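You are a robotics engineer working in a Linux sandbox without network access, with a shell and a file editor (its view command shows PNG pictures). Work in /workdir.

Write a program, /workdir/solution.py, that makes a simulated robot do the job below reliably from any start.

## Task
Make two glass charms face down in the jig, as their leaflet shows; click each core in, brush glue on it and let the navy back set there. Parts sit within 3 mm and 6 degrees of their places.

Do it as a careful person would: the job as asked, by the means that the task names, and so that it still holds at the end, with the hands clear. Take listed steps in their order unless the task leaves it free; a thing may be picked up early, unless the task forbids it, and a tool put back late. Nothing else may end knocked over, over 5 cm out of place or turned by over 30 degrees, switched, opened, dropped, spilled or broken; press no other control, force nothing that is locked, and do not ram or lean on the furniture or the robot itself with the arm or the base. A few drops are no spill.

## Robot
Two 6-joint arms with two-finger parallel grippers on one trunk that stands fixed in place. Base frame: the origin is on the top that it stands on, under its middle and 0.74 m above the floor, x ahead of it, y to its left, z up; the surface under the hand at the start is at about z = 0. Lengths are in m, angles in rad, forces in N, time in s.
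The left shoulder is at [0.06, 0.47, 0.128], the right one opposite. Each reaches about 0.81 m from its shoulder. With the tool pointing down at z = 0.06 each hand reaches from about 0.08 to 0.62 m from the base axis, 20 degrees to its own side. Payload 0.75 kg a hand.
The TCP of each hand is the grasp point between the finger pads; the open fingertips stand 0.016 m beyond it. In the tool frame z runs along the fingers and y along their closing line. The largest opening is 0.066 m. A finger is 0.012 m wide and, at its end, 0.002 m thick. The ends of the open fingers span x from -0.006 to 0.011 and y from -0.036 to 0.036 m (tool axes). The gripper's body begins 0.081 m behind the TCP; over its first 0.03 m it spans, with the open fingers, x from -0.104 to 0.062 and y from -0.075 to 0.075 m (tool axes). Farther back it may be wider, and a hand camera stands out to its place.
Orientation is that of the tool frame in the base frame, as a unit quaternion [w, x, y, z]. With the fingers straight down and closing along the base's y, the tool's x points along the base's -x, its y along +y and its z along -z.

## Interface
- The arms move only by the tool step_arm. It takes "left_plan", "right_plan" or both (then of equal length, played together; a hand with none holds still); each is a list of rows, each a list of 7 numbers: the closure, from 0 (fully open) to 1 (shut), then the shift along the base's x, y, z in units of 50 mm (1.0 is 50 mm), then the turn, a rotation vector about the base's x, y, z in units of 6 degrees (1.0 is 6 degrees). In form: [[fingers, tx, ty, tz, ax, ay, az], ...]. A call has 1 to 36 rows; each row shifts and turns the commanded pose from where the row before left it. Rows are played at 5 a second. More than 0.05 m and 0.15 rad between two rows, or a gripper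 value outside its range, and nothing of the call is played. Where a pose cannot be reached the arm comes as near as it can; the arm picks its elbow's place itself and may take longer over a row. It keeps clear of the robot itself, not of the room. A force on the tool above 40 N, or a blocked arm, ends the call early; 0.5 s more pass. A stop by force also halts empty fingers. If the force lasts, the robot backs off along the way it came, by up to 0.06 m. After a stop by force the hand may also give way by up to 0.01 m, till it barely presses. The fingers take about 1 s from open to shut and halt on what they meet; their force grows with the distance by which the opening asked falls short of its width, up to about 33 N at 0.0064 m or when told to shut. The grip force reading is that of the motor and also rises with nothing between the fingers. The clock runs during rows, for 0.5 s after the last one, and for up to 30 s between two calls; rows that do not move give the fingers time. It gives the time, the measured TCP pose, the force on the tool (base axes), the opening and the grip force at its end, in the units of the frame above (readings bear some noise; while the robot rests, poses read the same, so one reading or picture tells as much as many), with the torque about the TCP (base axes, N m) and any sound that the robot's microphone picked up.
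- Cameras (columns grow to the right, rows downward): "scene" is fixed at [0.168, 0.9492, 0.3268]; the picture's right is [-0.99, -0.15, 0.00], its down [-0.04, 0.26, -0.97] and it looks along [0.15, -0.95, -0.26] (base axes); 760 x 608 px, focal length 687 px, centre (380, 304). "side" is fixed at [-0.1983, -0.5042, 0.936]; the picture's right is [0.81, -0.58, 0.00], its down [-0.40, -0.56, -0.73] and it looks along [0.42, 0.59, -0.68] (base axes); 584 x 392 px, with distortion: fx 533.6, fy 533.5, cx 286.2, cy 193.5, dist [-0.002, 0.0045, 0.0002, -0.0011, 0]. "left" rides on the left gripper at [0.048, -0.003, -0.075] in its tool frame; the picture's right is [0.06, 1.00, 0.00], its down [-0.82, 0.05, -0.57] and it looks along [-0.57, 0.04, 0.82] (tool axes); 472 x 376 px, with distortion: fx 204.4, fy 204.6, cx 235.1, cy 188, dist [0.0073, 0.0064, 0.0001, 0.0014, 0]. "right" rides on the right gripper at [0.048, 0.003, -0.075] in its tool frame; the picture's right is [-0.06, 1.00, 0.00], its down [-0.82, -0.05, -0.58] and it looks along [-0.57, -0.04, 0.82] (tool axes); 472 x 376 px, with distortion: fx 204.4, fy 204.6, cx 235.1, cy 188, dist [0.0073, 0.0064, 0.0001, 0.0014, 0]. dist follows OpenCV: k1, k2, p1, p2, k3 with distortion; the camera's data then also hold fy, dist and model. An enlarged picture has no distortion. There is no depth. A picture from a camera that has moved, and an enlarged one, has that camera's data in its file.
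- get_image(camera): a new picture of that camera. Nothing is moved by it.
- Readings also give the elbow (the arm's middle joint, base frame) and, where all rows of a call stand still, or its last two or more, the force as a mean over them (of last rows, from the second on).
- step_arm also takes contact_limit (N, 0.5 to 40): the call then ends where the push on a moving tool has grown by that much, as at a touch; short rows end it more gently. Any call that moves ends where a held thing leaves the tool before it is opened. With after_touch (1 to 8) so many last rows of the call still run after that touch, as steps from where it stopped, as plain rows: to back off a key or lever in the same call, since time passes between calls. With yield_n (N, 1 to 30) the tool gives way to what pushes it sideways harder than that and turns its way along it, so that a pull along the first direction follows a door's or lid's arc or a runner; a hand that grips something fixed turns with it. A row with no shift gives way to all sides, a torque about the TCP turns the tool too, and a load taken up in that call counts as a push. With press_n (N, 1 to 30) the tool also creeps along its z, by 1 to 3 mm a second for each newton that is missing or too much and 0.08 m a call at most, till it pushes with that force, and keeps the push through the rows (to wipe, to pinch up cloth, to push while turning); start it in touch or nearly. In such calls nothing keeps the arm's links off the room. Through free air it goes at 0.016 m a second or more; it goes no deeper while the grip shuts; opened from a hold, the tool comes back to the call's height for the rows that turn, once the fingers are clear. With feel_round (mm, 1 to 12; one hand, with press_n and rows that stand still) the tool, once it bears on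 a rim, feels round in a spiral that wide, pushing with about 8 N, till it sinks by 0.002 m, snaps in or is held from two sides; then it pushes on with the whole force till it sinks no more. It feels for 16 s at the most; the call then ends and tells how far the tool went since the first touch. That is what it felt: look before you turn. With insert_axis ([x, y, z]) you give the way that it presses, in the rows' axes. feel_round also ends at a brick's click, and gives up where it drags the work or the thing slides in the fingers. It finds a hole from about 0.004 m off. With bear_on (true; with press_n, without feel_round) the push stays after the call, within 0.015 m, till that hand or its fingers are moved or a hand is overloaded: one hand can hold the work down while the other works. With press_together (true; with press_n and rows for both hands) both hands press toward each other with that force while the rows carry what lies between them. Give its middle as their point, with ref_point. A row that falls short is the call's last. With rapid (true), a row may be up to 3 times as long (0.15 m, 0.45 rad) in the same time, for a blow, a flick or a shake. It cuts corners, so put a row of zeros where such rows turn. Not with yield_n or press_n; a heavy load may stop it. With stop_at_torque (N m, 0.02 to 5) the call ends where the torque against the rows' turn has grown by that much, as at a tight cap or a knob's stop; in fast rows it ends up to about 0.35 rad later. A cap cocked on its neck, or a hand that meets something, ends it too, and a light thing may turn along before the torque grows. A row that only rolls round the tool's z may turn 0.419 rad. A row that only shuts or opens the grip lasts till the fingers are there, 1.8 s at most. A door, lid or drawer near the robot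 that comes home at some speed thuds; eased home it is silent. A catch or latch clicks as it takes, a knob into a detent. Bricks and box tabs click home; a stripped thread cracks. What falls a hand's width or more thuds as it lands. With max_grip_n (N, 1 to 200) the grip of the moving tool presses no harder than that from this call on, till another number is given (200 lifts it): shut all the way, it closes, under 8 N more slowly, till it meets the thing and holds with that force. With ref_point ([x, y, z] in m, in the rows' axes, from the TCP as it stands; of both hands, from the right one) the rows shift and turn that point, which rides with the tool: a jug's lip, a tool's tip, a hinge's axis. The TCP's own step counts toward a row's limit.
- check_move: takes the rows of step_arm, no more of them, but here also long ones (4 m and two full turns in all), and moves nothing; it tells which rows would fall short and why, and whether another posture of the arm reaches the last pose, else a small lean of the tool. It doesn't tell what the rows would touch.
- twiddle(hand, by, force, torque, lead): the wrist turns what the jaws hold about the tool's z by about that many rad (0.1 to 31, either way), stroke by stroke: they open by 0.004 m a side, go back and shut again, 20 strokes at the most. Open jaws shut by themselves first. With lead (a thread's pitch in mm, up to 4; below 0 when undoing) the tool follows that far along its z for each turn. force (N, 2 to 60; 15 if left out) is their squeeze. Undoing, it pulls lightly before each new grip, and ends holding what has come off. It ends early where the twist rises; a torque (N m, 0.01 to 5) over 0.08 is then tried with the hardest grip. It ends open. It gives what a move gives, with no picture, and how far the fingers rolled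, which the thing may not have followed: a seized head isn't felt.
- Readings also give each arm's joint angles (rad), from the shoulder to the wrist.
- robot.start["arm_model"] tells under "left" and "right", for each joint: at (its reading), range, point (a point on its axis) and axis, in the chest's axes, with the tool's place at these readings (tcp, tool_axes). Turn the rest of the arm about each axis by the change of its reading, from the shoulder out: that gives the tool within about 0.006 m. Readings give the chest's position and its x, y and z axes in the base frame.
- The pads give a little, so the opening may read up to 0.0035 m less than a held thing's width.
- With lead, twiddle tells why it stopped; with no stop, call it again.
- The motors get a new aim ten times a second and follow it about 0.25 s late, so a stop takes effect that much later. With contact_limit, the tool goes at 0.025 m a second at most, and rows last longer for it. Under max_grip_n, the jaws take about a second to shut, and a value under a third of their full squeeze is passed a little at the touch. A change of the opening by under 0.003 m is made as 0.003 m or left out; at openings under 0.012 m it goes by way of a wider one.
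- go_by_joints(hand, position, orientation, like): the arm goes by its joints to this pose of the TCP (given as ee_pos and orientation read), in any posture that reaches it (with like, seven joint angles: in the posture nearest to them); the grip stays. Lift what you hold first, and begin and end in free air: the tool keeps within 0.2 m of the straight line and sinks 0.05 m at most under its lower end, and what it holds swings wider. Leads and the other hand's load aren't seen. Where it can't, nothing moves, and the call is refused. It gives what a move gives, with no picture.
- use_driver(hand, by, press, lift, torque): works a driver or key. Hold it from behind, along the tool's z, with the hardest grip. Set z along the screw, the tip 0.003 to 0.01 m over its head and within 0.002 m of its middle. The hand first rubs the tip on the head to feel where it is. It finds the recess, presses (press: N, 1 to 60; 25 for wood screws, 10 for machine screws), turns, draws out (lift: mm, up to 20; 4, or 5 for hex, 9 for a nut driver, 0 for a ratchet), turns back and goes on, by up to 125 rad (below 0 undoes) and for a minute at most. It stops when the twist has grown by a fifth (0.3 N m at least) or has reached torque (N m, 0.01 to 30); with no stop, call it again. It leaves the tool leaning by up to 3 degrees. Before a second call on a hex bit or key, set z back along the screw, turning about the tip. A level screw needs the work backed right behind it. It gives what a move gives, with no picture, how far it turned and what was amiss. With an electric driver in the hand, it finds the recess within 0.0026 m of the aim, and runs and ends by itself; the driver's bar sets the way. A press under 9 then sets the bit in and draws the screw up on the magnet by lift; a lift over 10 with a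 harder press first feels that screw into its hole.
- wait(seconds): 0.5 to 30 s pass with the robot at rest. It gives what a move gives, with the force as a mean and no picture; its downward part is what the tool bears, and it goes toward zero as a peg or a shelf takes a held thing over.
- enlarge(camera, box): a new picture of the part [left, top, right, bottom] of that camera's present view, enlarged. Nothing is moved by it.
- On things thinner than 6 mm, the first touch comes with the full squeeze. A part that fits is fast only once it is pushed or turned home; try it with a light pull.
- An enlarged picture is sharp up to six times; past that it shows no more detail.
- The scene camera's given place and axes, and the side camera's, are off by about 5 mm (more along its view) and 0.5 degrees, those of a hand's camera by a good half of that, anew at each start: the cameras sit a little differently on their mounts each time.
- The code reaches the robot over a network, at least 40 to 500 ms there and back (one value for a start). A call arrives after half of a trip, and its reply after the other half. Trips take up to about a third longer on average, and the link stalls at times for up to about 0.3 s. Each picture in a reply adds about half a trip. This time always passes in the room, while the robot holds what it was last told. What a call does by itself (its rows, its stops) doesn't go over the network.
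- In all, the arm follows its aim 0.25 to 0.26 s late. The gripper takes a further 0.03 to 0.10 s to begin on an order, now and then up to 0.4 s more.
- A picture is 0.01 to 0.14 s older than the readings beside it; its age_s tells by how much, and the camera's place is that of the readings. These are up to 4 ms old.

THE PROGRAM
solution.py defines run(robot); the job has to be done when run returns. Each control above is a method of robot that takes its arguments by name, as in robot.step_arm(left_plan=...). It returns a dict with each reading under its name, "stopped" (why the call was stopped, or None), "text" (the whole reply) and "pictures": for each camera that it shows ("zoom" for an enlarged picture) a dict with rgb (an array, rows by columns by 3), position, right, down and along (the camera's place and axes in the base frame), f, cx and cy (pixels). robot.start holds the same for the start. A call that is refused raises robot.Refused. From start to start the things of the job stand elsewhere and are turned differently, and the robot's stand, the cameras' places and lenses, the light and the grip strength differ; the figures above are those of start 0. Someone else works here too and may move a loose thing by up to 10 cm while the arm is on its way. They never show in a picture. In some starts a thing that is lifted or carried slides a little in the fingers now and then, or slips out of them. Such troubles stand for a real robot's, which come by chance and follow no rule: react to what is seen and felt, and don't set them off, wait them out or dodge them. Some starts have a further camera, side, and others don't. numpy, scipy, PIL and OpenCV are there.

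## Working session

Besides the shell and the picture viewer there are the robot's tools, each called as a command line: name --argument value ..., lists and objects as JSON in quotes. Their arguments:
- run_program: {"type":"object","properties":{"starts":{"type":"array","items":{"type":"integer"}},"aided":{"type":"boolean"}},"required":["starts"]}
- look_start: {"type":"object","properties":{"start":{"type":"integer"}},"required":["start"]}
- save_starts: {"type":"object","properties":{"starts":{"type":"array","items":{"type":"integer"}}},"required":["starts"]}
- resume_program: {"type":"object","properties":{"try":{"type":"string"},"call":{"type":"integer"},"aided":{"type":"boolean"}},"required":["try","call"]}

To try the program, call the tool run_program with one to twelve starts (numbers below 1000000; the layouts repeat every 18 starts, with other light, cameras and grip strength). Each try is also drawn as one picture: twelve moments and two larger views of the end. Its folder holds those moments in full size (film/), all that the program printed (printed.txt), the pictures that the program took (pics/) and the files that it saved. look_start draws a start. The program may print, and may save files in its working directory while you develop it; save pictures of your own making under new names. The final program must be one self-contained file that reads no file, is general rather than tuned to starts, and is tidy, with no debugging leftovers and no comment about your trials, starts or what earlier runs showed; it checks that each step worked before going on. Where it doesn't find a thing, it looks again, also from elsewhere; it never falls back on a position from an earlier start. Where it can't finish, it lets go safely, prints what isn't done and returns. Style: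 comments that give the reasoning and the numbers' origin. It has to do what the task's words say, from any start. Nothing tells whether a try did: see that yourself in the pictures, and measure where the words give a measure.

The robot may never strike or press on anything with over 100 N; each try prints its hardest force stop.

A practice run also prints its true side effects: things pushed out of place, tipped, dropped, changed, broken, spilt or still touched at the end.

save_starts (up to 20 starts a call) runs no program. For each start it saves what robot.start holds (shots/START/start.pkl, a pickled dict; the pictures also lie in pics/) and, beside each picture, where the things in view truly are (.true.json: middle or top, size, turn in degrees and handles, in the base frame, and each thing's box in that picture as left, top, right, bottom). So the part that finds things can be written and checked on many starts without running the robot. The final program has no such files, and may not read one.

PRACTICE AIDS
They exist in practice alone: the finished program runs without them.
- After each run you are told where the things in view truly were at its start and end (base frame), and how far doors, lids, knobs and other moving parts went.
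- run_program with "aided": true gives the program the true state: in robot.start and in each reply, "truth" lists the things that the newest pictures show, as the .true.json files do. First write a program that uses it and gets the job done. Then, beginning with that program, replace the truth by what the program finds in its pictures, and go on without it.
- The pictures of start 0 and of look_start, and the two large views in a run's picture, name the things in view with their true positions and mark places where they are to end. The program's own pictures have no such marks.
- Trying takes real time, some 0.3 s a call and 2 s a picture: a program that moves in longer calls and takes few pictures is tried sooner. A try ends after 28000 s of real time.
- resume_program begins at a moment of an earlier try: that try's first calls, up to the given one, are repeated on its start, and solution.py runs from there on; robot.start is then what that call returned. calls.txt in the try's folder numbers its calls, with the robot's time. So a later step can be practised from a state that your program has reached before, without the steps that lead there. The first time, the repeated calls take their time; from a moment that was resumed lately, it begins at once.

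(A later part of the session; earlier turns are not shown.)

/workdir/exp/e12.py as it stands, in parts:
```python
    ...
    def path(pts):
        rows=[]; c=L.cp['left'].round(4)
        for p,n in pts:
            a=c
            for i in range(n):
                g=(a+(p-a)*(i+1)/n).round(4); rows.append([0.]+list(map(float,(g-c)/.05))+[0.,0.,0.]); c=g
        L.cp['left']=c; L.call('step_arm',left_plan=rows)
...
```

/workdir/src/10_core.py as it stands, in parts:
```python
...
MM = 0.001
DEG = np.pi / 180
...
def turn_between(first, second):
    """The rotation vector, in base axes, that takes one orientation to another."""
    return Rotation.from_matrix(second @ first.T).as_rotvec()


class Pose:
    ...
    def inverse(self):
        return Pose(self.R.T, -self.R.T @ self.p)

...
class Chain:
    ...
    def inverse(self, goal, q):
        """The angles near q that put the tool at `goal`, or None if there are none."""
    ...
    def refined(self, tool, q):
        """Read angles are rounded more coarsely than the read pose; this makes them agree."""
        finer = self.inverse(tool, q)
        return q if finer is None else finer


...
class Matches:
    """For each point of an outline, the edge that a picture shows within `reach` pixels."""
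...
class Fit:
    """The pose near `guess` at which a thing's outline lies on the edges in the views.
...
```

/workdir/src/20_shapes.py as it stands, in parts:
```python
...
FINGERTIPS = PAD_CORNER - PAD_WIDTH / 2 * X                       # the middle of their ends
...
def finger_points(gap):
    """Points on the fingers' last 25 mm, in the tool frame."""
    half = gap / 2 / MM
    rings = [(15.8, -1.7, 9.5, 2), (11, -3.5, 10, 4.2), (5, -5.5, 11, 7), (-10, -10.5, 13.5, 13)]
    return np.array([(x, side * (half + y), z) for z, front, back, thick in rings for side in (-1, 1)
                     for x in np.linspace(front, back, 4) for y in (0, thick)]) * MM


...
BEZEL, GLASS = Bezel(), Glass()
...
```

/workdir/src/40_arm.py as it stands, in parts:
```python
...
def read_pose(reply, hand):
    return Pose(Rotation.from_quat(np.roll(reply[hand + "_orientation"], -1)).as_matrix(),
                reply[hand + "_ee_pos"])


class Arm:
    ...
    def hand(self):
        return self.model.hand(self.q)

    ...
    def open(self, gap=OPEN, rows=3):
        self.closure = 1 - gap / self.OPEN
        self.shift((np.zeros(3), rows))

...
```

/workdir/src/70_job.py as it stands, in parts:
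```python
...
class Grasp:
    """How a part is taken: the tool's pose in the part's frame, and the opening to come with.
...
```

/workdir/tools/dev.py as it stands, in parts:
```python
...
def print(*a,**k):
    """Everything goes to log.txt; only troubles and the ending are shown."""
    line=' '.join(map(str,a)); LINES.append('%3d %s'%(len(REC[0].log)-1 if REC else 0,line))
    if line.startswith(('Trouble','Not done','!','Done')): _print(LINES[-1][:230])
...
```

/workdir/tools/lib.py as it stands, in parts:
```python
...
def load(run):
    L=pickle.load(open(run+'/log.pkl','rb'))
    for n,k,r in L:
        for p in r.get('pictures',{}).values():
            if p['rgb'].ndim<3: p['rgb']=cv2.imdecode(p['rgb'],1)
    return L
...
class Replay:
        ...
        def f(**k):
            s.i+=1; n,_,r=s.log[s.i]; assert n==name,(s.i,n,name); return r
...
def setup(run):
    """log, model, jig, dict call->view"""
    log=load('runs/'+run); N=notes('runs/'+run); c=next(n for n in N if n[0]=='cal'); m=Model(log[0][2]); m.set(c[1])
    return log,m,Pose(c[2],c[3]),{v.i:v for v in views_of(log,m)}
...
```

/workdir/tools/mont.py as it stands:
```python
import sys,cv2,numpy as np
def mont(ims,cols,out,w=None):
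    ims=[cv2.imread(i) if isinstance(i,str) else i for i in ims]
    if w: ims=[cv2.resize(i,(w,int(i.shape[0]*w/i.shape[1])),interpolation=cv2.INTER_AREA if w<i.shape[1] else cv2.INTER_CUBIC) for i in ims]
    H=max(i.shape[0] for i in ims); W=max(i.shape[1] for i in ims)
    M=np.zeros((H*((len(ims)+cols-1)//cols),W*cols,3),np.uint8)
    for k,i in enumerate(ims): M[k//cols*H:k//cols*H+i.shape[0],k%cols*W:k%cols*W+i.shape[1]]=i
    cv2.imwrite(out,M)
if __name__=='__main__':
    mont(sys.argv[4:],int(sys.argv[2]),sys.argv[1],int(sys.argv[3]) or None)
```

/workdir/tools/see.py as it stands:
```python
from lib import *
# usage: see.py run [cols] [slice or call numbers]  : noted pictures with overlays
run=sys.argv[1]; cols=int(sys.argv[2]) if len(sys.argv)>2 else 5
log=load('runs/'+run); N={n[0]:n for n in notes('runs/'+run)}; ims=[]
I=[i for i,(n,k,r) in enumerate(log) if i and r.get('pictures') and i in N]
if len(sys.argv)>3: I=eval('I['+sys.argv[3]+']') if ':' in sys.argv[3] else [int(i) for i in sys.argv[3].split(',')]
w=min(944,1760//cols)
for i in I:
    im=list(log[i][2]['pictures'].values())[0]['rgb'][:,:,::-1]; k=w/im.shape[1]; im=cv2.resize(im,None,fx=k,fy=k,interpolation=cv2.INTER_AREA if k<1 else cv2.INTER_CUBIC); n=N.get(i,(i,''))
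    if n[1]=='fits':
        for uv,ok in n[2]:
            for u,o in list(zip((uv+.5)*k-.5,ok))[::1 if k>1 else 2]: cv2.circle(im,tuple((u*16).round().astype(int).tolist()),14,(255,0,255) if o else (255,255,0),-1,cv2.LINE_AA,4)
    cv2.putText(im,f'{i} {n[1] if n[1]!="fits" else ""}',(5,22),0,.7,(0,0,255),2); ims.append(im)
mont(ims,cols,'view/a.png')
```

run_program --starts '[6,7,1,4,10,11,12,17]' --aided true

```text
start 6: the program ran to its end; ended at 162 s after 81 calls; force stops 0; side effects: glass charm bezel is still touched; picture: runs/032_start6/film.png
truly, at the start (base frame, m): brass bezel middle [0.405, 0.185, 0.004], turned -65.0 degrees; glass cabochon middle [0.187, 0.374, 0.018], turned -88.0 degrees; picture disc middle [0.269, 0.307, 0.019], turned -88.0 degrees; navy card back middle [0.341, 0.309, 0.019], turned -88.0 degrees; brass bezel middle [0.379, -0.065, 0.008], turned -175.0 degrees; glass cabochon middle [0.18, -0.086, 0.018], turned -80.0 degrees; picture disc middle [0.247, -0.004, 0.019], turned -80.0 degrees; navy card back middle [0.318, 0.009, 0.019], turned -80.0 degrees; inked core middle [0.267, 0.377, 0.02], turned -88.0 degrees; inked core middle [0.259, -0.073, 0.02], turned -80.0 degrees; album page middle [0.375, -0.463, 0.017], turned -90.0 degrees; album page middle [0.375, -0.551, 0.017], turned -90.0 degrees; album front cover middle [0.375, -0.375, 0.018], turned -90.0 degrees; album leaflet middle [0.559, -0.375, 0.133], turned -90.0 degrees; page board middle [0.375, -0.375, 0.008], turned -90.0 degrees; nut board middle [0.245, -0.525, 0.004], turned -90.0 degrees
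truly, at the end (base frame, m): brass bezel middle [0.295, 0.199, 0.024], turned -90.0 degrees; glass cabochon middle [0.187, 0.374, 0.018], turned -88.0 degrees; picture disc middle [0.269, 0.307, 0.019], turned -88.0 degrees; navy card back middle [0.341, 0.309, 0.019], turned -88.0 degrees; brass bezel middle [0.384, -0.074, 0.204], turned -176.0 degrees; glass cabochon middle [0.18, -0.086, 0.018], turned -80.0 degrees; picture disc middle [0.247, -0.004, 0.019], turned -80.0 degrees; navy card back middle [0.318, 0.009, 0.019], turned -80.0 degrees; inked core middle [0.267, 0.377, 0.02], turned -88.0 degrees; inked core middle [0.259, -0.073, 0.02], turned -80.0 degrees; brush glue middle [0.323, -0.062, 0.068], turned -80.0 degrees; album page middle [0.375, -0.463, 0.017], turned -90.0 degrees; album page middle [0.375, -0.551, 0.017], turned -90.0 degrees; album front cover middle [0.375, -0.375, 0.018], turned -90.0 degrees; album leaflet middle [0.559, -0.375, 0.133], turned -90.0 degrees; page board middle [0.375, -0.375, 0.008], turned -90.0 degrees
 80 !     return self._answer()
           ~~~~~~~~~~~~^^
Refused: row 1 steps farther than a row can; nothing moved

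start 7: the program ran to its end; ended at 717 s after 288 calls; force stops 0; side effects: none; picture: runs/032_start7/film.png
truly, at the start (base frame, m): brass bezel middle [0.403, 0.253, 0.004], turned -39.0 degrees; glass cabochon middle [0.202, 0.436, 0.018], turned -87.0 degrees; picture disc middle [0.285, 0.37, 0.019], turned -87.0 degrees; navy card back middle [0.357, 0.373, 0.019], turned -87.0 degrees; brass bezel middle [0.284, -0.033, 0.012], turned 48.0 degrees; glass cabochon middle [0.194, -0.042, 0.018], turned -109.0 degrees; picture disc middle [0.292, -0.002, 0.019], turned -109.0 degrees; navy card back middle [0.361, -0.026, 0.019], turned -109.0 degrees; inked core middle [0.282, 0.44, 0.02], turned -87.0 degrees; inked core middle [0.27, -0.068, 0.02], turned -109.0 degrees; brush glue middle [0.331, -0.089, 0.068], turned -109.0 degrees; right layer board middle [0.276, -0.034, 0.022], turned -109.0 degrees; sample charm middle [0.355, 0.443, 0.014], turned -87.0 degrees; left layer board middle [0.278, 0.405, 0.009], turned -87.0 degrees; spine strap middle [0.235, -0.199, 0.021], turned -90.0 degrees; album page middle [0.375, -0.199, 0.017], turned -90.0 degrees
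truly, at the end (base frame, m): brass bezel middle [0.295, 0.2, 0.024], turned -89.0 degrees; glass cabochon middle [0.202, 0.436, 0.018], turned -87.0 degrees; picture disc middle [0.285, 0.37, 0.019], turned -87.0 degrees; navy card back middle [0.357, 0.373, 0.019], turned -87.0 degrees; brass bezel middle [0.237, 0.009, 0.012], turned 31.0 degrees; glass cabochon middle [0.176, -0.03, 0.018], turned -103.0 degrees; picture disc middle [0.254, 0.019, 0.018], turned -125.0 degrees; navy card back middle [0.34, 0.001, 0.019], turned -104.0 degrees; inked core middle [0.282, 0.44, 0.02], turned -87.0 degrees; inked core middle [0.248, -0.051, 0.02], turned -91.0 degrees; sample charm middle [0.355, 0.443, 0.014], turned -87.0 degrees; left layer board middle [0.278, 0.405, 0.009], turned -87.0 degrees; album front cover middle [0.375, -0.375, 0.018], turned -90.0 degrees; hanger packet middle [0.27, 0.71, 0.009], turned -86.0 degrees; album page middle [0.375, -0.463, 0.017], turned -90.0 degrees; page board middle [0.375, -0.375, 0.008], turned -90.0 degrees
 92 Trouble: the hand rests on something.
106 Trouble: the hand rests on something.
120 Trouble: the hand rests on something.
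134 Trouble: the hand rests on something.
148 Trouble: the hand rests on something.
288 !   ~~~~~~~~~~~^^^^^^^^^^^^
  File "solution.py", line 1287, in search
    raise Lost(f"the {SIDE_NAMES[side]} {part.name} is nowhere to be seen")
<run_path>.Lost: the right bezel is nowhere to be seen

start 1: the program ran to its end; ended at 213 s after 89 calls; force stops 0; side effects: none; picture: runs/032_start1/film.png
truly, at the start (base frame, m): brass bezel middle [0.409, 0.14, 0.004], turned -16.0 degrees; glass cabochon middle [0.272, 0.449, 0.018], turned -118.0 degrees; picture disc middle [0.31, 0.35, 0.019], turned -118.0 degrees; navy card back middle [0.374, 0.316, 0.019], turned -118.0 degrees; brass bezel middle [0.167, -0.104, 0.004], turned -29.0 degrees; glass cabochon middle [0.283, -0.077, 0.018], turned -89.0 degrees; picture disc middle [0.361, -0.005, 0.019], turned -89.0 degrees; navy card back middle [0.433, -0.004, 0.019], turned -89.0 degrees; inked core middle [0.343, 0.411, 0.02], turned -118.0 degrees; inked core middle [0.363, -0.075, 0.02], turned -89.0 degrees; album page middle [0.375, -0.463, 0.017], turned -90.0 degrees; album page middle [0.375, -0.551, 0.017], turned -90.0 degrees; album front cover middle [0.375, -0.375, 0.018], turned -90.0 degrees; album leaflet middle [0.559, -0.375, 0.133], turned -90.0 degrees; page board middle [0.375, -0.375, 0.008], turned -90.0 degrees; left layer board middle [0.322, 0.383, 0.009], turned -118.0 degrees
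truly, at the end (base frame, m): brass bezel middle [0.295, 0.2, 0.024], turned -92.0 degrees; glass cabochon middle [0.272, 0.449, 0.018], turned -118.0 degrees; picture disc middle [0.31, 0.35, 0.019], turned -118.0 degrees; navy card back middle [0.374, 0.316, 0.019], turned -118.0 degrees; brass bezel middle [0.167, -0.104, 0.004], turned -29.0 degrees; glass cabochon middle [0.283, -0.077, 0.018], turned -89.0 degrees; picture disc middle [0.361, -0.005, 0.019], turned -89.0 degrees; navy card back middle [0.433, -0.004, 0.019], turned -89.0 degrees; inked core middle [0.343, 0.411, 0.02], turned -118.0 degrees; inked core middle [0.363, -0.075, 0.02], turned -89.0 degrees; spine strap middle [0.235, -0.199, 0.021], turned -90.0 degrees; trim board middle [0.235, -0.225, 0.008], turned -90.0 degrees; flower medallion middle [0.235, -0.249, 0.02], turned -90.0 degrees; album page middle [0.375, -0.463, 0.017], turned -90.0 degrees; album page middle [0.375, -0.551, 0.017], turned -90.0 degrees; album front cover middle [0.375, -0.375, 0.018], turned -90.0 degrees
 86 Trouble: the hand rests on something.
 88 Trouble: there is no clear way.
 89 Trouble: there is no clear way.
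 89 Trouble: there is no clear way.
 89 Trouble: there is no clear way.
 89 Trouble: there is no clear way.
 89 ! le "solution.py", line 1119, in look_at
    self.go(goal)
    ~~~~~~~^^^^^^
  File "solution.py", line 1084, in go
    raise Trouble("there is no clear way")
<run_path>.Trouble: there is no clear way

start 4: the program ran to its end; ended at 1319 s after 435 calls; force stops 0; side effects: none; picture: runs/032_start4/film.png
truly, at the start (base frame, m): brass bezel middle [0.219, 0.258, 0.006], turned 138.0 degrees; glass cabochon middle [0.237, 0.388, 0.018], turned -72.0 degrees; picture disc middle [0.335, 0.345, 0.019], turned -72.0 degrees; navy card back middle [0.403, 0.367, 0.019], turned -72.0 degrees; brass bezel middle [0.441, 0.119, 0.004], turned -45.0 degrees; glass cabochon middle [0.311, -0.063, 0.018], turned -89.0 degrees; picture disc middle [0.39, 0.009, 0.019], turned -89.0 degrees; navy card back middle [0.462, 0.01, 0.019], turned -89.0 degrees; inked core middle [0.314, 0.412, 0.02], turned -72.0 degrees; inked core middle [0.391, -0.061, 0.02], turned -89.0 degrees; album page middle [0.425, -0.463, 0.017], turned -90.0 degrees; album page middle [0.425, -0.551, 0.017], turned -90.0 degrees; album front cover middle [0.425, -0.375, 0.018], turned -90.0 degrees; page board middle [0.425, -0.375, 0.008], turned -90.0 degrees; nut board middle [0.295, -0.525, 0.004], turned -90.0 degrees; album back cover middle [0.285, -0.375, 0.012], turned -90.0 degrees
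truly, at the end (base frame, m): brass bezel middle [0.343, 0.2, 0.024], turned -90.0 degrees; glass cabochon middle [0.334, 0.2, 0.02], turned -85.0 degrees; picture disc middle [0.334, 0.2, 0.024], turned -90.0 degrees; navy card back middle [0.333, 0.2, 0.028], turned -89.0 degrees; brass bezel middle [0.343, 0.121, 0.024], turned -84.0 degrees; glass cabochon middle [0.334, 0.12, 0.02], turned -91.0 degrees; picture disc middle [0.334, 0.12, 0.024], turned -90.0 degrees; navy card back middle [0.334, 0.121, 0.028], turned -91.0 degrees; inked core middle [0.334, 0.2, 0.026], turned -89.0 degrees; inked core middle [0.334, 0.12, 0.026], turned -86.0 degrees; album page middle [0.425, -0.463, 0.017], turned -90.0 degrees; album page middle [0.425, -0.551, 0.017], turned -90.0 degrees; album front cover middle [0.425, -0.375, 0.018], turned -90.0 degrees; page board middle [0.425, -0.375, 0.008], turned -90.0 degrees; nut board middle [0.295, -0.525, 0.004], turned -90.0 degrees; album back cover middle [0.285, -0.375, 0.012], turned -90.0 degrees
107 Trouble: the held thing has left the fingers.
178 Trouble: the glass isn't seen between the fingers.
204 Trouble: the right glass didn't lie right.
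435 Done 1226

start 10: the program ran to its end; ended at 84 s after 50 calls; force stops 0; side effects: none; picture: runs/032_start10/film.png
truly, at the start (base frame, m): brass bezel middle [0.408, 0.092, 0.004], turned -137.0 degrees; glass cabochon middle [0.212, 0.45, 0.018], turned -88.0 degrees; picture disc middle [0.294, 0.383, 0.019], turned -88.0 degrees; navy card back middle [0.366, 0.385, 0.019], turned -88.0 degrees; brass bezel middle [0.144, 0.102, 0.004], turned 92.0 degrees; glass cabochon middle [0.25, -0.08, 0.018], turned -90.0 degrees; picture disc middle [0.33, -0.01, 0.019], turned -90.0 degrees; navy card back middle [0.402, -0.01, 0.019], turned -90.0 degrees; inked core middle [0.292, 0.453, 0.02], turned -88.0 degrees; inked core middle [0.33, -0.08, 0.02], turned -90.0 degrees; album page middle [0.375, -0.463, 0.017], turned -90.0 degrees; album page middle [0.375, -0.551, 0.017], turned -90.0 degrees; album front cover middle [0.375, -0.375, 0.018], turned -90.0 degrees; album leaflet middle [0.559, -0.375, 0.133], turned -90.0 degrees; page board middle [0.375, -0.375, 0.008], turned -90.0 degrees; nut board middle [0.245, -0.525, 0.004], turned -90.0 degrees
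truly, at the end (base frame, m): brass bezel middle [0.408, 0.092, 0.004], turned -137.0 degrees; glass cabochon middle [0.212, 0.45, 0.018], turned -88.0 degrees; picture disc middle [0.294, 0.383, 0.019], turned -88.0 degrees; navy card back middle [0.366, 0.385, 0.019], turned -88.0 degrees; brass bezel middle [0.144, 0.102, 0.004], turned 92.0 degrees; glass cabochon middle [0.25, -0.08, 0.018], turned -90.0 degrees; picture disc middle [0.33, -0.01, 0.019], turned -90.0 degrees; navy card back middle [0.402, -0.01, 0.019], turned -90.0 degrees; inked core middle [0.292, 0.453, 0.02], turned -88.0 degrees; inked core middle [0.33, -0.08, 0.02], turned -90.0 degrees; album page middle [0.375, -0.463, 0.017], turned -90.0 degrees; album page middle [0.375, -0.551, 0.017], turned -90.0 degrees; album front cover middle [0.375, -0.375, 0.018], turned -90.0 degrees; album leaflet middle [0.559, -0.375, 0.133], turned -90.0 degrees; page board middle [0.375, -0.375, 0.008], turned -90.0 degrees; right layer board middle [0.325, -0.045, 0.022], turned -90.0 degrees
 40 Trouble: there is no clear way.
 42 Trouble: there is no clear way.
 44 Trouble: there is no clear way.
 46 Trouble: there is no clear way.
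 48 Trouble: there is no clear way.
 50 Trouble: there is no clear way.
 50 ! le "solution.py", line 1119, in look_at
    self.go(goal)
    ~~~~~~~^^^^^^
  File "solution.py", line 1084, in go
    raise Trouble("there is no clear way")
<run_path>.Trouble: there is no clear way

start 11: the program ran to its end; ended at 866 s after 356 calls; force stops 0; side effects: none; picture: runs/032_start11/film.png
truly, at the start (base frame, m): brass bezel middle [0.248, 0.277, 0.004], turned -47.0 degrees; glass cabochon middle [0.247, 0.465, 0.018], turned -100.0 degrees; picture disc middle [0.313, 0.382, 0.019], turned -100.0 degrees; navy card back middle [0.383, 0.369, 0.019], turned -100.0 degrees; brass bezel middle [0.385, 0.131, 0.004], turned 32.0 degrees; glass cabochon middle [0.241, -0.089, 0.018], turned -90.0 degrees; picture disc middle [0.321, -0.02, 0.019], turned -90.0 degrees; navy card back middle [0.393, -0.02, 0.019], turned -90.0 degrees; inked core middle [0.325, 0.451, 0.02], turned -100.0 degrees; inked core middle [0.321, -0.09, 0.02], turned -90.0 degrees; album page middle [0.375, -0.463, 0.017], turned -90.0 degrees; album page middle [0.375, -0.551, 0.017], turned -90.0 degrees; album front cover middle [0.375, -0.375, 0.018], turned -90.0 degrees; album leaflet middle [0.559, -0.375, 0.133], turned -90.0 degrees; page board middle [0.375, -0.375, 0.008], turned -90.0 degrees; nut board middle [0.245, -0.525, 0.004], turned -90.0 degrees
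truly, at the end (base frame, m): brass bezel middle [0.294, 0.2, 0.024], turned -88.0 degrees; glass cabochon middle [0.285, 0.2, 0.02], turned -92.0 degrees; picture disc middle [0.285, 0.2, 0.024], turned -91.0 degrees; navy card back middle [0.359, 0.267, 0.001], turned -97.0 degrees; brass bezel middle [0.295, 0.123, 0.024], turned -78.0 degrees; glass cabochon middle [0.286, 0.121, 0.02], turned -74.0 degrees; picture disc middle [0.286, 0.12, 0.024], turned -88.0 degrees; navy card back middle [0.394, -0.019, 0.019], turned -90.0 degrees; inked core middle [0.285, 0.2, 0.026], turned -91.0 degrees; inked core middle [0.285, 0.121, 0.026], turned -86.0 degrees; left layer board middle [0.314, 0.417, 0.009], turned -100.0 degrees; sample charm middle [0.398, 0.437, 0.014], turned -100.0 degrees; album page middle [0.375, -0.463, 0.017], turned -90.0 degrees; album page middle [0.375, -0.551, 0.017], turned -90.0 degrees; album front cover middle [0.375, -0.375, 0.018], turned -90.0 degrees; album leaflet middle [0.559, -0.375, 0.133], turned -90.0 degrees
332 Trouble: the held thing has left the fingers.
356 ! ~~^^^^^^^^^^^^
  File "solution.py", line 1442, in fetch
    raise Lost(f"the {SIDE_NAMES[side]} {part.name} can't be taken where it lies")
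<run_path>.Lost: the left back can't be taken where it lies

start 12: the program ran to its end; ended at 147 s after 70 calls; force stops 0; side effects: none; picture: runs/032_start12/film.png
truly, at the start (base frame, m): brass bezel middle [0.375, 0.475, 0.004], turned 80.0 degrees; glass cabochon middle [0.253, 0.374, 0.018], turned -84.0 degrees; picture disc middle [0.34, 0.313, 0.019], turned -84.0 degrees; navy card back middle [0.412, 0.321, 0.019], turned -84.0 degrees; brass bezel middle [0.152, -0.032, 0.004], turned 145.0 degrees; glass cabochon middle [0.253, -0.093, 0.018], turned -91.0 degrees; picture disc middle [0.334, -0.024, 0.019], turned -91.0 degrees; navy card back middle [0.406, -0.024, 0.019], turned -91.0 degrees; inked core middle [0.333, 0.383, 0.02], turned -84.0 degrees; inked core middle [0.333, -0.094, 0.02], turned -91.0 degrees; album page middle [0.375, -0.463, 0.017], turned -90.0 degrees; album page middle [0.375, -0.551, 0.017], turned -90.0 degrees; album front cover middle [0.375, -0.375, 0.018], turned -90.0 degrees; album leaflet middle [0.559, -0.375, 0.133], turned -90.0 degrees; page board middle [0.375, -0.375, 0.008], turned -90.0 degrees; nut board middle [0.245, -0.525, 0.004], turned -90.0 degrees
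truly, at the end (base frame, m): brass bezel middle [0.294, 0.2, 0.024], turned -91.0 degrees; glass cabochon middle [0.253, 0.374, 0.018], turned -84.0 degrees; picture disc middle [0.34, 0.313, 0.019], turned -84.0 degrees; navy card back middle [0.412, 0.321, 0.019], turned -84.0 degrees; brass bezel middle [0.152, -0.032, 0.004], turned 145.0 degrees; glass cabochon middle [0.253, -0.093, 0.018], turned -91.0 degrees; picture disc middle [0.334, -0.024, 0.019], turned -91.0 degrees; navy card back middle [0.406, -0.024, 0.019], turned -91.0 degrees; inked core middle [0.333, 0.383, 0.02], turned -84.0 degrees; inked core middle [0.333, -0.094, 0.02], turned -91.0 degrees; album page middle [0.375, -0.463, 0.017], turned -90.0 degrees; right layer board middle [0.329, -0.059, 0.022], turned -91.0 degrees; spine strap middle [0.235, -0.199, 0.021], turned -90.0 degrees; album page middle [0.375, -0.551, 0.017], turned -90.0 degrees; album front cover middle [0.375, -0.375, 0.018], turned -90.0 degrees; album leaflet middle [0.559, -0.375, 0.133], turned -90.0 degrees
 70 Trouble: there is no clear way.
 70 Trouble: there is no clear way.
 70 Trouble: there is no clear way.
 70 Trouble: there is no clear way.
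 70 Trouble: there is no clear way.
 70 Trouble: there is no clear way.
 70 ! le "solution.py", line 1090, in hover
    self.go(above)
    ~~~~~~~^^^^^^^
  File "solution.py", line 1084, in go
    raise Trouble("there is no clear way")
<run_path>.Trouble: there is no clear way

start 17: the program ran to its end; ended at 1009 s after 360 calls; force stops 0; side effects: none; picture: runs/032_start17/film.png
truly, at the start (base frame, m): brass bezel middle [0.403, 0.135, 0.004], turned -157.0 degrees; glass cabochon middle [0.208, 0.437, 0.018], turned -81.0 degrees; picture disc middle [0.298, 0.381, 0.019], turned -81.0 degrees; navy card back middle [0.369, 0.393, 0.019], turned -81.0 degrees; brass bezel middle [0.118, 0.194, 0.004], turned 43.0 degrees; glass cabochon middle [0.268, -0.091, 0.018], turned -88.0 degrees; picture disc middle [0.345, -0.018, 0.019], turned -88.0 degrees; navy card back middle [0.417, -0.016, 0.019], turned -88.0 degrees; inked core middle [0.287, 0.45, 0.02], turned -81.0 degrees; inked core middle [0.348, -0.088, 0.02], turned -88.0 degrees; album page middle [0.375, -0.463, 0.017], turned -90.0 degrees; album page middle [0.375, -0.551, 0.017], turned -90.0 degrees; album front cover middle [0.375, -0.375, 0.018], turned -90.0 degrees; album leaflet middle [0.559, -0.375, 0.133], turned -90.0 degrees; page board middle [0.375, -0.375, 0.008], turned -90.0 degrees; nut board middle [0.245, -0.525, 0.004], turned -90.0 degrees
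truly, at the end (base frame, m): brass bezel middle [0.294, 0.12, 0.024], turned -91.0 degrees; glass cabochon middle [0.284, 0.2, 0.02], turned -91.0 degrees; picture disc middle [0.285, 0.2, 0.024], turned -92.0 degrees; navy card back middle [0.284, 0.201, 0.028], turned -92.0 degrees; brass bezel middle [0.294, 0.2, 0.024], turned -89.0 degrees; glass cabochon middle [0.284, 0.12, 0.02], turned -91.0 degrees; picture disc middle [0.284, 0.12, 0.024], turned -90.0 degrees; navy card back middle [0.284, 0.121, 0.028], turned -91.0 degrees; inked core middle [0.285, 0.2, 0.026], turned -91.0 degrees; inked core middle [0.284, 0.12, 0.026], turned -89.0 degrees; album page middle [0.375, -0.463, 0.017], turned -90.0 degrees; album page middle [0.375, -0.551, 0.017], turned -90.0 degrees; album front cover middle [0.375, -0.375, 0.018], turned -90.0 degrees; album leaflet middle [0.559, -0.375, 0.133], turned -90.0 degrees; page board middle [0.375, -0.375, 0.008], turned -90.0 degrees; nut board middle [0.245, -0.525, 0.004], turned -90.0 degrees
360 Done 917
```

```bash
cd /workdir && for s in 4 11; do grep -E "inspect|slid|Trouble|click|examine|disc at" runs/032_start$s/log.txt | sed 's/TRUE//' | cut -c1-150; echo; done
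```

```text
 42   examine bezel [227.29 265.72   4.38] 12 0.95 [0.06 0.75 0.03 0.21]
 66    inspect tab 1 0.95  bra(344,200 y-89 t0 z28)
 70   examine bezel [435.12 112.37  -0.11] 0 0.99 [0.06 0.75 0.03 0.27]
 96    inspect tab 1 0.93  bra(345,121 y-89 t0 z28)
107 Trouble: the held thing has left the fingers.
113   examine glass [324.21 265.08  22.94] 26 0.15 [0.05 0.07 0.06 0.02]
131   examine glass [303.55 322.23  12.66] 1 0.94 [0.16 0.06 0.01 0.97]
156    inspect tab 0 0.96  bra(344,199 y-90 t0 z28) gla(335,199 y-85 t0 z23)
156    disc at [-0.04  0.1   0.  ] 0 0.96
178 Trouble: the glass isn't seen between the fingers.
196    inspect tab 0 0.68  bra(344,121 y-86 t0 z28) gla(334,122 y-91 t15 z32)
196    disc at [0.05 1.84 0.  ] 12 0.45
201   slide from [0.22 2.88 2.96] by [-0.13 -5.   -0.  ] 0
202    slid [-0.54 -2.19 -0.19] 0.1
203    slid [-0.05 -4.88 -1.19] 0.4
204 Trouble: the right glass didn't lie right.
207    inspect tab 0 0.87  bra(344,121 y-86 t0 z28) gla(335,120 y-93 t0 z23)
207    disc at [ 0.11 -0.42  0.  ] 0 0.87
229    inspect tab 0 0.86  bra(344,199 y-89 t0 z28) gla(335,199 y-85 t0 z23) pic(335,199 y-89 t0 z24)
229    disc at [-0.   -0.11  0.  ] 0 0.86
255    inspect tab 0 0.81  bra(344,121 y-86 t0 z28) gla(334,120 y-92 t0 z23) pic(334,121 y-91 t0 z24)
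255    disc at [0.01 0.32 0.  ] 0 0.81
278    inspect tab 0 1.0  bra(344,199 y-89 t0 z28) gla(335,199 y-85 t0 z23) pic(335,199 y-89 t0 z24) ink(335,199 y-89 t0 z29)
278    disc at [-0.08 -0.27  0.  ] 0 1.0
283   click 5 [ 0.25 -0.36 -1.31]
304    inspect tab 0 0.97  bra(344,121 y-86 t0 z28) gla(334,120 y-92 t0 z23) pic(335,120 y-91 t0 z24) ink(335,120 y-90 t0 z29)
304    disc at [ 0.25 -0.31  0.  ] 0 0.97
311   click 18 [ 0.71 -0.97 -1.7 ]
403    inspect tab -1 1  bra(343,200 y-90 t0 z28) gla(334,200 y-85 t0 z23) pic(334,200 y-90 t0 z24) nav(333,200 y-89 t0 z29) ink(334,200 y-89 t0 z28)
403    disc at [-0.65  0.16  0.  ] 0 0.83
431    inspect tab 0 1  bra(343,121 y-84 t0 z28) gla(334,120 y-91 t0 z23) pic(334,120 y-90 t0 z24) nav(334,121 y-91 t0 z29) ink(334,120 y-86 t0 z28)
431    disc at [0.47 0.77 0.  ] 0 0.93

 42   examine bezel [250.95 267.9    0.27] 0 0.93 [0.1  0.78 0.02 0.52]
 67    inspect tab 3 0.94  bra(295,200 y-88 t0 z28)
 71   examine bezel [399.39 119.27   0.03] 0 0.98 [0.11 0.81 0.03 0.3 ]
 96    inspect tab 0 0.93  bra(295,120 y-90 t0 z28)
118    inspect tab 0 0.89  bra(294,201 y-88 t0 z28) gla(285,200 y-92 t0 z23)
118    disc at [ 0.29 -0.31  0.  ] 0 0.89
147    inspect tab 0 0.89  bra(294,121 y-91 t0 z28) gla(285,121 y-89 t0 z23)
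147    disc at [ 0.23 -0.41  0.  ] 0 0.89
172    inspect tab 0 1.0  bra(294,201 y-88 t0 z28) gla(285,200 y-92 t0 z23) pic(285,200 y-91 t0 z24)
172    disc at [ 0.36 -0.07  0.  ] 0 1.0
194    inspect tab 0 1.0  bra(294,123 y-79 t0 z28) gla(285,121 y-75 t0 z23) pic(285,121 y-90 t0 z24)
194    disc at [0.42 0.13 0.  ] 0 1.0
216    inspect tab 0 1.0  bra(294,201 y-88 t0 z28) gla(285,200 y-92 t0 z23) pic(285,200 y-91 t0 z24) ink(285,200 y-91 t0 z29)
216    disc at [-0.1   0.01  0.  ] 0 1.0
223   click 18 [ 1.45 -0.55 -0.94]
249    inspect tab 0 0.97  bra(294,123 y-78 t0 z28) gla(285,122 y-74 t0 z23) pic(285,122 y-89 t0 z24) ink(285,121 y-86 t0 z29)
249    disc at [ 0.26 -0.01  0.  ] 0 0.97
256   click 18 [ 0.62 -1.8  -1.07]
332 Trouble: the held thing has left the fingers.
338   examine back [321.12 198.18   9.43] 29 0.35 [0.52 0.46 0.15 0.07]
356   examine back [368.62 262.77  -2.06] 1 0.94 [0.07 0.06 0.24 0.17]
```

```bash
cd /workdir && cat > tools/path.py <<'EOF'
from lib import *
# usage: path.py run from to : fingertip place, lowest finger point and force after each call
run=sys.argv[1]; log,m,jig,V=setup(run)
for i in range(int(sys.argv[2]),int(sys.argv[3])+1):
    n,k,r=log[i]
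    if 'left_ee_pos' not in r: print(i,n); continue
    q=m.chain.refined(read_pose(r,'left'),np.array(r['left_joint angles'])[m.chain.used]); h=m.hand(q); P=h@finger_points(r['left_finger_gap'])
    print(i,len(k.get('left_plan',[])),'tip',((h@FINGERTIPS)*1e3).round(1),'low %.1f'%(P[:,2].min()*1e3),'roll %.1f'%(np.arcsin(h.R[2,1])/DEG),'gap %.1f'%(r['left_finger_gap']*1e3),'F',np.array(r['left_contact_force']),'q',q.round(2) if len(sys.argv)>4 else '',r['stopped'] or '',r.get('heard') or '')
EOF
sed -n '/^17[3-9]/,/^194/p' runs/032_start11/log.txt | cut -c1-140; python tools/path.py 032_start11 185 193;  sed -n '/^16[0-9]/,/^196/p' runs/032_start4/log.txt | cut -c1-140; python tools/path.py 032_start4 170 195
```

```text
176 picture -1 [1.23 0.93 0.12] 1.0 yaw -56 lean 15 [0.14 0.13 0.02 0.02]
181    pick [-0.58  0.37 -0.45]
185    held [-0.11  0.3   0.28] 1.0 0.85
185    nest [0.34 0.98 0.42] 0.91 [-0.04  0.91] 0.88
189    lay [-0.4   0.16 -0.84]
194    nest [-0.02  0.59  0.35] 0.89 [-0.27  0.99] 0.89
185 enlarge
186 20 tip [293.4 118.3  29.4] low 27.7 roll 0.0 gap 37.6 F [ 2.1 -3.8  4.1] q   
187 20 tip [293.8 118.7  32. ] low 30.3 roll 0.1 gap 37.6 F [ 2.1 -0.8  4.2] q   
188 20 tip [294.6 118.1  32.4] low 30.7 roll 0.1 gap 37.6 F [ 1.9 -1.7  4.5] q   
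189 20 tip [294.2 118.   32.1] low 30.4 roll 0.1 gap 37.6 F [ 1.2 -1.1  5.5] q   
190 1 tip [294.3 117.9  32. ] low 30.1 roll 0.2 gap 45.6 F [ 1.5 -1.9  5.7] q   
191 8 tip [293.5 118.3  68.3] low 66.5 roll 0.1 gap 45.6 F [ 0.6  0.1 -8.7] q   
192 2 tip [293.5 118.2  68.8] low 67.0 roll 0.1 gap 65.9 F [-1.1  2.1 -0.7] q   
193 3 tip [294.5 115.   85.3] low 84.9 roll -0.1 gap 65.9 F [-6.8 11.1 -2.6] q   
160 glass -1 [ 0.68 -0.36 -0.46] 1.0 yaw -52 lean 10 [0.31 0.1  0.04 0.66]
171    pick [-0.43  0.69 -0.28]
175    held [-3.94 -0.15  0.15] 13.4 0.6
175    nest [0.18 0.26 0.57] 0.94 [0.63 0.26] 0.96
178    held [ 4.65  0.12 -1.72] 5.5 0.53
178 Trouble: the glass isn't seen between the fingers.
181    held [ 1.5   0.06 -0.62] 8.5 0.64
181    nest [-0.11  0.3   0.38] 0.89 [0.72 0.25] 0.95
184    held [1.74 0.17 0.16] -18.0 0.82
184    nest [0.14 0.15 0.12] 0.91 [0.66 0.33] 0.93
188    held [-0.85 -0.04  1.67] -1.1 0.7
188    nest [0.25 0.16 0.16] 0.93 [0.67 0.25] 0.91
191    lay [ 0.21  0.33 -0.52]
196    nest [0.09 0.02 0.14] 0.94 [-0.53  0.27] 0.88
170 1 tip [312.3 -64.1  16.6] low 15.5 roll 0.3 gap 37.4 F [ 3.4 -6.6  4.6] q   
171 8 tip [313.  -64.7  50.2] low 49.1 roll 0.5 gap 37.4 F [ 0.  -1.2 -6.4] q   
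172 6 tip [355.2  90.4  83.6] low 82.3 roll -0.5 gap 37.4 F [  9.2 -12.2   0.8] q   
173 1 tip [354.9  96.7  73.8] low 72.7 roll -0.1 gap 37.4 F [ 7.1 -8.9  1.2] q   
174 20 tip [356.8  96.8  67.6] low 66.4 roll -0.1 gap 37.4 F [ 2.9 -2.8  3.4] q   
175 enlarge
176 2 tip [351.6  99.8  53.7] low 51.3 roll 0.8 gap 37.4 F [  9.2 -10.6  -2.1] q   
177 20 tip [354.2  96.9  68.4] low 65.9 roll 0.8 gap 37.4 F [ 4.1 -3.2  3.5] q   
178 enlarge
179 1 tip [352.2  98.1  63.9] low 61.5 roll 0.5 gap 37.4 F [ 4.4 -6.9  2. ] q   
180 20 tip [354.7  99.2  62.6] low 60.2 roll 0.4 gap 37.4 F [ 1.3 -0.5  3.3] q   
181 enlarge
182 2 tip [353.9  98.1  52.1] low 49.0 roll 0.6 gap 37.4 F [  8.3 -10.   -2.8] q   
183 20 tip [354.3  95.6  69.5] low 66.4 roll 0.4 gap 37.4 F [ 0.9 -1.2  2.1] q   
184 enlarge
185 3 tip [353.6  97.7  68.2] low 66.5 roll 0.9 gap 37.4 F [-5.8  9.4 -2. ] q   
186 1 tip [354.9  95.2  67.7] low 66.1 roll 0.9 gap 37.4 F [-7.7  9.9 -1. ] q   
187 20 tip [356.3  93.8  62.3] low 60.6 roll 1.0 gap 37.4 F [ 0.4 -1.1  4.8] q   
188 enlarge
189 20 tip [337.1 122.5  25.7] low 24.1 roll 1.0 gap 37.4 F [ 4.2 -3.2  2.9] q   
190 20 tip [335.6 120.8  30.8] low 29.2 roll 0.9 gap 37.4 F [ 4.  -3.2  2.3] q   
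191 20 tip [336.1 120.6  31.5] low 29.9 roll 0.9 gap 37.4 F [ 4.2 -2.3  3. ] q   
192 1 tip [335.5 121.9  31.7] low 30.1 roll 0.9 gap 45.4 F [-2.7  4.5 -1.2] q   
193 8 tip [336.  119.9  71.2] low 69.5 roll 0.8 gap 45.4 F [ 0.2  0.  -7.6] q   
194 2 tip [336.  120.5  71.4] low 69.5 roll 1.0 gap 66.0 F [ 1.9 -0.7  0.4] q   
195 3 tip [336.8 116.3  86.8] low 86.5 roll 0.2 gap 66.0 F [-8.2  9.1 -2.2] q   
```

```bash
cd /workdir && python tools/see.py 032_start4 3 175,178,181,184,188,160; python - <<'EOF'
import sys; sys.path.insert(0,'tools')
from lib import *
log=load('runs/032_start4')
for i in (175,178,181,184,188): print([(t['centre'],t['tilt']) for t in log[i][2]['truth'] if 'glass' in t['name'] and t['centre'][2]>.04])
EOF
```

```text
[([0.355, 0.098, 0.068], 2)]
[([0.352, 0.098, 0.069], 13)]
[([0.353, 0.1, 0.063], 13)]
[([0.352, 0.097, 0.07], 21)]
[([0.354, 0.095, 0.063], 4)]
```

View /workdir/view/a.png

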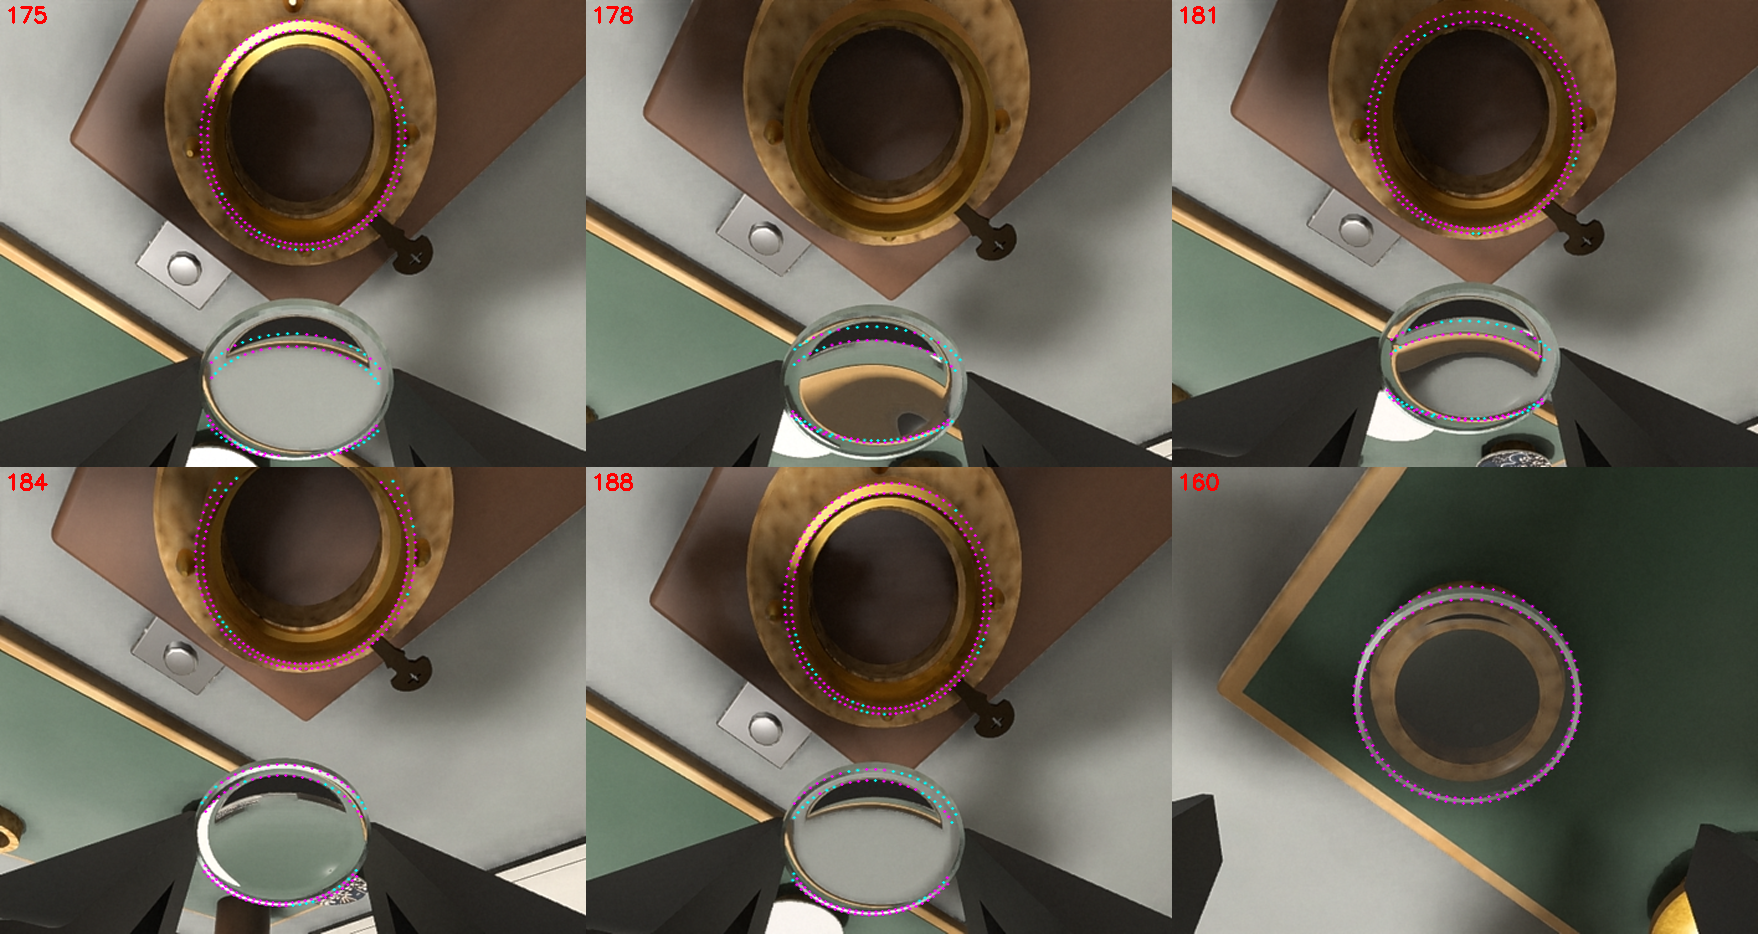

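```bash
cd /workdir && cat > tools/t31.py <<'EOF'
from lib import *
cases=[]
for run in sorted(glob.glob('runs/03[012]*')):
    run=run[5:]
    if not os.path.exists('runs/'+run+'/log.txt'): continue
    L=open('runs/'+run+'/log.txt').read().splitlines()
    if not any(' glass ' in l for l in L): continue
    log,m,jig,V=setup(run); cur=None
    for l in L:
        w=l.split()
        if len(w)<3: continue
        if 'lean' in w and 'yaw' in w: cur=w[1]; lean=int(w[w.index('lean')+1])*DEG
        if w[1]=='held' and cur=='glass':
            g=Grasp(GLASS,0,lean,3*MM+(4*MM*abs(np.sin(lean)) if run>'032' else 0),0); v=V[int(w[0])]
            cases.append((run,v,g.tool.inverse(),lean))
pickle.dump([(r,v.i,l) for r,v,h,l in cases],open('/tmp/c.pkl','wb'))
def fit(v,held,slide,rock,outline):
    hand=v.hand; f=Fit([v],outline,hand@held,np.array([slide*MM,.15*MM,.7*slide*MM,.3*DEG,rock*DEG,1e-6]),hand.R); new=hand.inverse()@f.pose
    return new,f.support
def show(new,held,s): d=(new.p-held.p)*1e3; return '%5.1f %4.1f %5.1f s%.2f'%(d[0],d[2],turn_between(held.R,new.R)[1]/DEG,s)
for run,v,held,lean in cases:
    s='%-12s %3d l%2d'%(run,v.i,lean/DEG)
    for clear,faint in((.2,.05),(.06,.035)):
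        Matches.CLEAR,Matches.FAINT=clear,faint
        for a in((1.5,2.5),(4,10)): s+=' | '+show(*(lambda r:(r[0],held,r[1]))(fit(v,held,*a,GLASS.outline)))
    print(s)
EOF
python tools/t31.py
```

```text
031_start16  127 l 0 |  -0.4  0.2   1.8 s0.75 |  -0.4  0.1   1.9 s0.75 |  -0.4  0.1   1.8 s0.77 |  -0.4  0.2   1.8 s0.75
031_start16  148 l10 |   0.1  0.2  -0.3 s0.88 |   0.1  0.3  -0.4 s0.88 |   0.1  0.2  -0.3 s0.88 |   0.1  0.3  -0.4 s0.88
031_start2   110 l 0 |  -0.8 -0.1   2.2 s0.85 |  -0.8 -0.3   2.3 s0.85 |  -0.8 -0.1   2.2 s0.85 |  -0.8 -0.2   2.3 s0.85
031_start2   133 l 0 |  -1.4 -2.7   0.2 s0.91 |  -1.3 -2.8   0.4 s0.92 |  -1.4 -2.7   0.2 s0.91 |  -1.3 -2.8   0.4 s0.92
031_start5   110 l 0 |  -0.5 -0.3   1.4 s0.88 |  -0.5 -0.3   1.5 s0.88 |  -0.5 -0.3   1.5 s0.88 |  -0.5 -0.2   1.6 s0.88
031_start5   137 l 0 |   0.1  0.5   1.3 s0.84 |   0.1  0.5   1.3 s0.84 |   0.1  0.5   1.3 s0.84 |   0.1  0.6   1.3 s0.84
031_start8   122 l 0 |  -0.7  0.4   1.4 s0.88 |  -0.7  0.4   1.4 s0.88 |  -0.7  0.4   1.4 s0.87 |  -0.7  0.4   1.4 s0.87
031_start8   145 l 0 |  -0.9 -0.0   1.1 s0.63 |  -1.0  0.4   1.8 s0.72 |  -0.9 -0.1   1.4 s0.62 |  -0.9 -0.1   1.4 s0.62
032_start11  109 l 0 |  -0.2 -0.0   1.8 s0.89 |  -0.2 -0.1   1.8 s0.89 |  -0.2 -0.0   1.8 s0.88 |  -0.2 -0.1   1.9 s0.87
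032_start11  138 l10 |  -0.6  0.8  -1.5 s0.68 |  -1.4 -2.1   9.6 s0.57 |  -0.5  0.7  -1.3 s0.67 |  -0.8  1.4  -2.4 s0.69
032_start17  112 l 0 |  -0.0 -0.5   2.3 s0.87 |   0.0 -0.6   2.5 s0.87 |   0.0 -0.5   2.3 s0.87 |  -0.0 -0.5   2.5 s0.87
032_start17  134 l10 |  -1.9  0.6   0.8 s0.75 |  -3.1  0.2   8.3 s0.50 |  -0.2 -1.1  -1.1 s0.80 |  -0.0 -1.4  -0.7 s0.83
032_start4   145 l 0 |  -0.1  0.9   1.7 s0.74 |  -0.2  1.3   1.8 s0.83 |  -0.2  1.1   1.9 s0.76 |  -0.2  1.3   1.8 s0.81
032_start4   175 l10 |  -1.9  1.1   0.9 s0.69 |  -3.5 -1.2  13.3 s0.54 |  -0.1 -0.9  -0.7 s0.78 |  -2.1  1.4   0.3 s0.67
032_start4   178 l10 |  -0.8  0.7  -0.6 s0.64 |  -4.5  3.6   6.7 s0.56 |  -1.0  0.9  -0.9 s0.64 |  -2.2  3.3  -3.7 s0.64
032_start4   181 l10 |  -0.1 -1.7   4.7 s0.60 |  -2.5  0.0   9.6 s0.46 |  -0.3 -1.0   1.6 s0.55 |   0.3 -2.3   5.6 s0.58
032_start4   184 l10 |  -1.0 -0.5   2.4 s0.79 |  -1.0 -0.5   2.4 s0.80 |  -0.6  0.2  -1.2 s0.77 |  -1.1 -0.3   2.3 s0.80
032_start4   188 l10 |   0.1 -1.3  -0.0 s0.87 |  -3.4 -1.2  13.7 s0.59 |   0.1 -1.3  -0.0 s0.89 |   0.2 -1.4   0.1 s0.87
```

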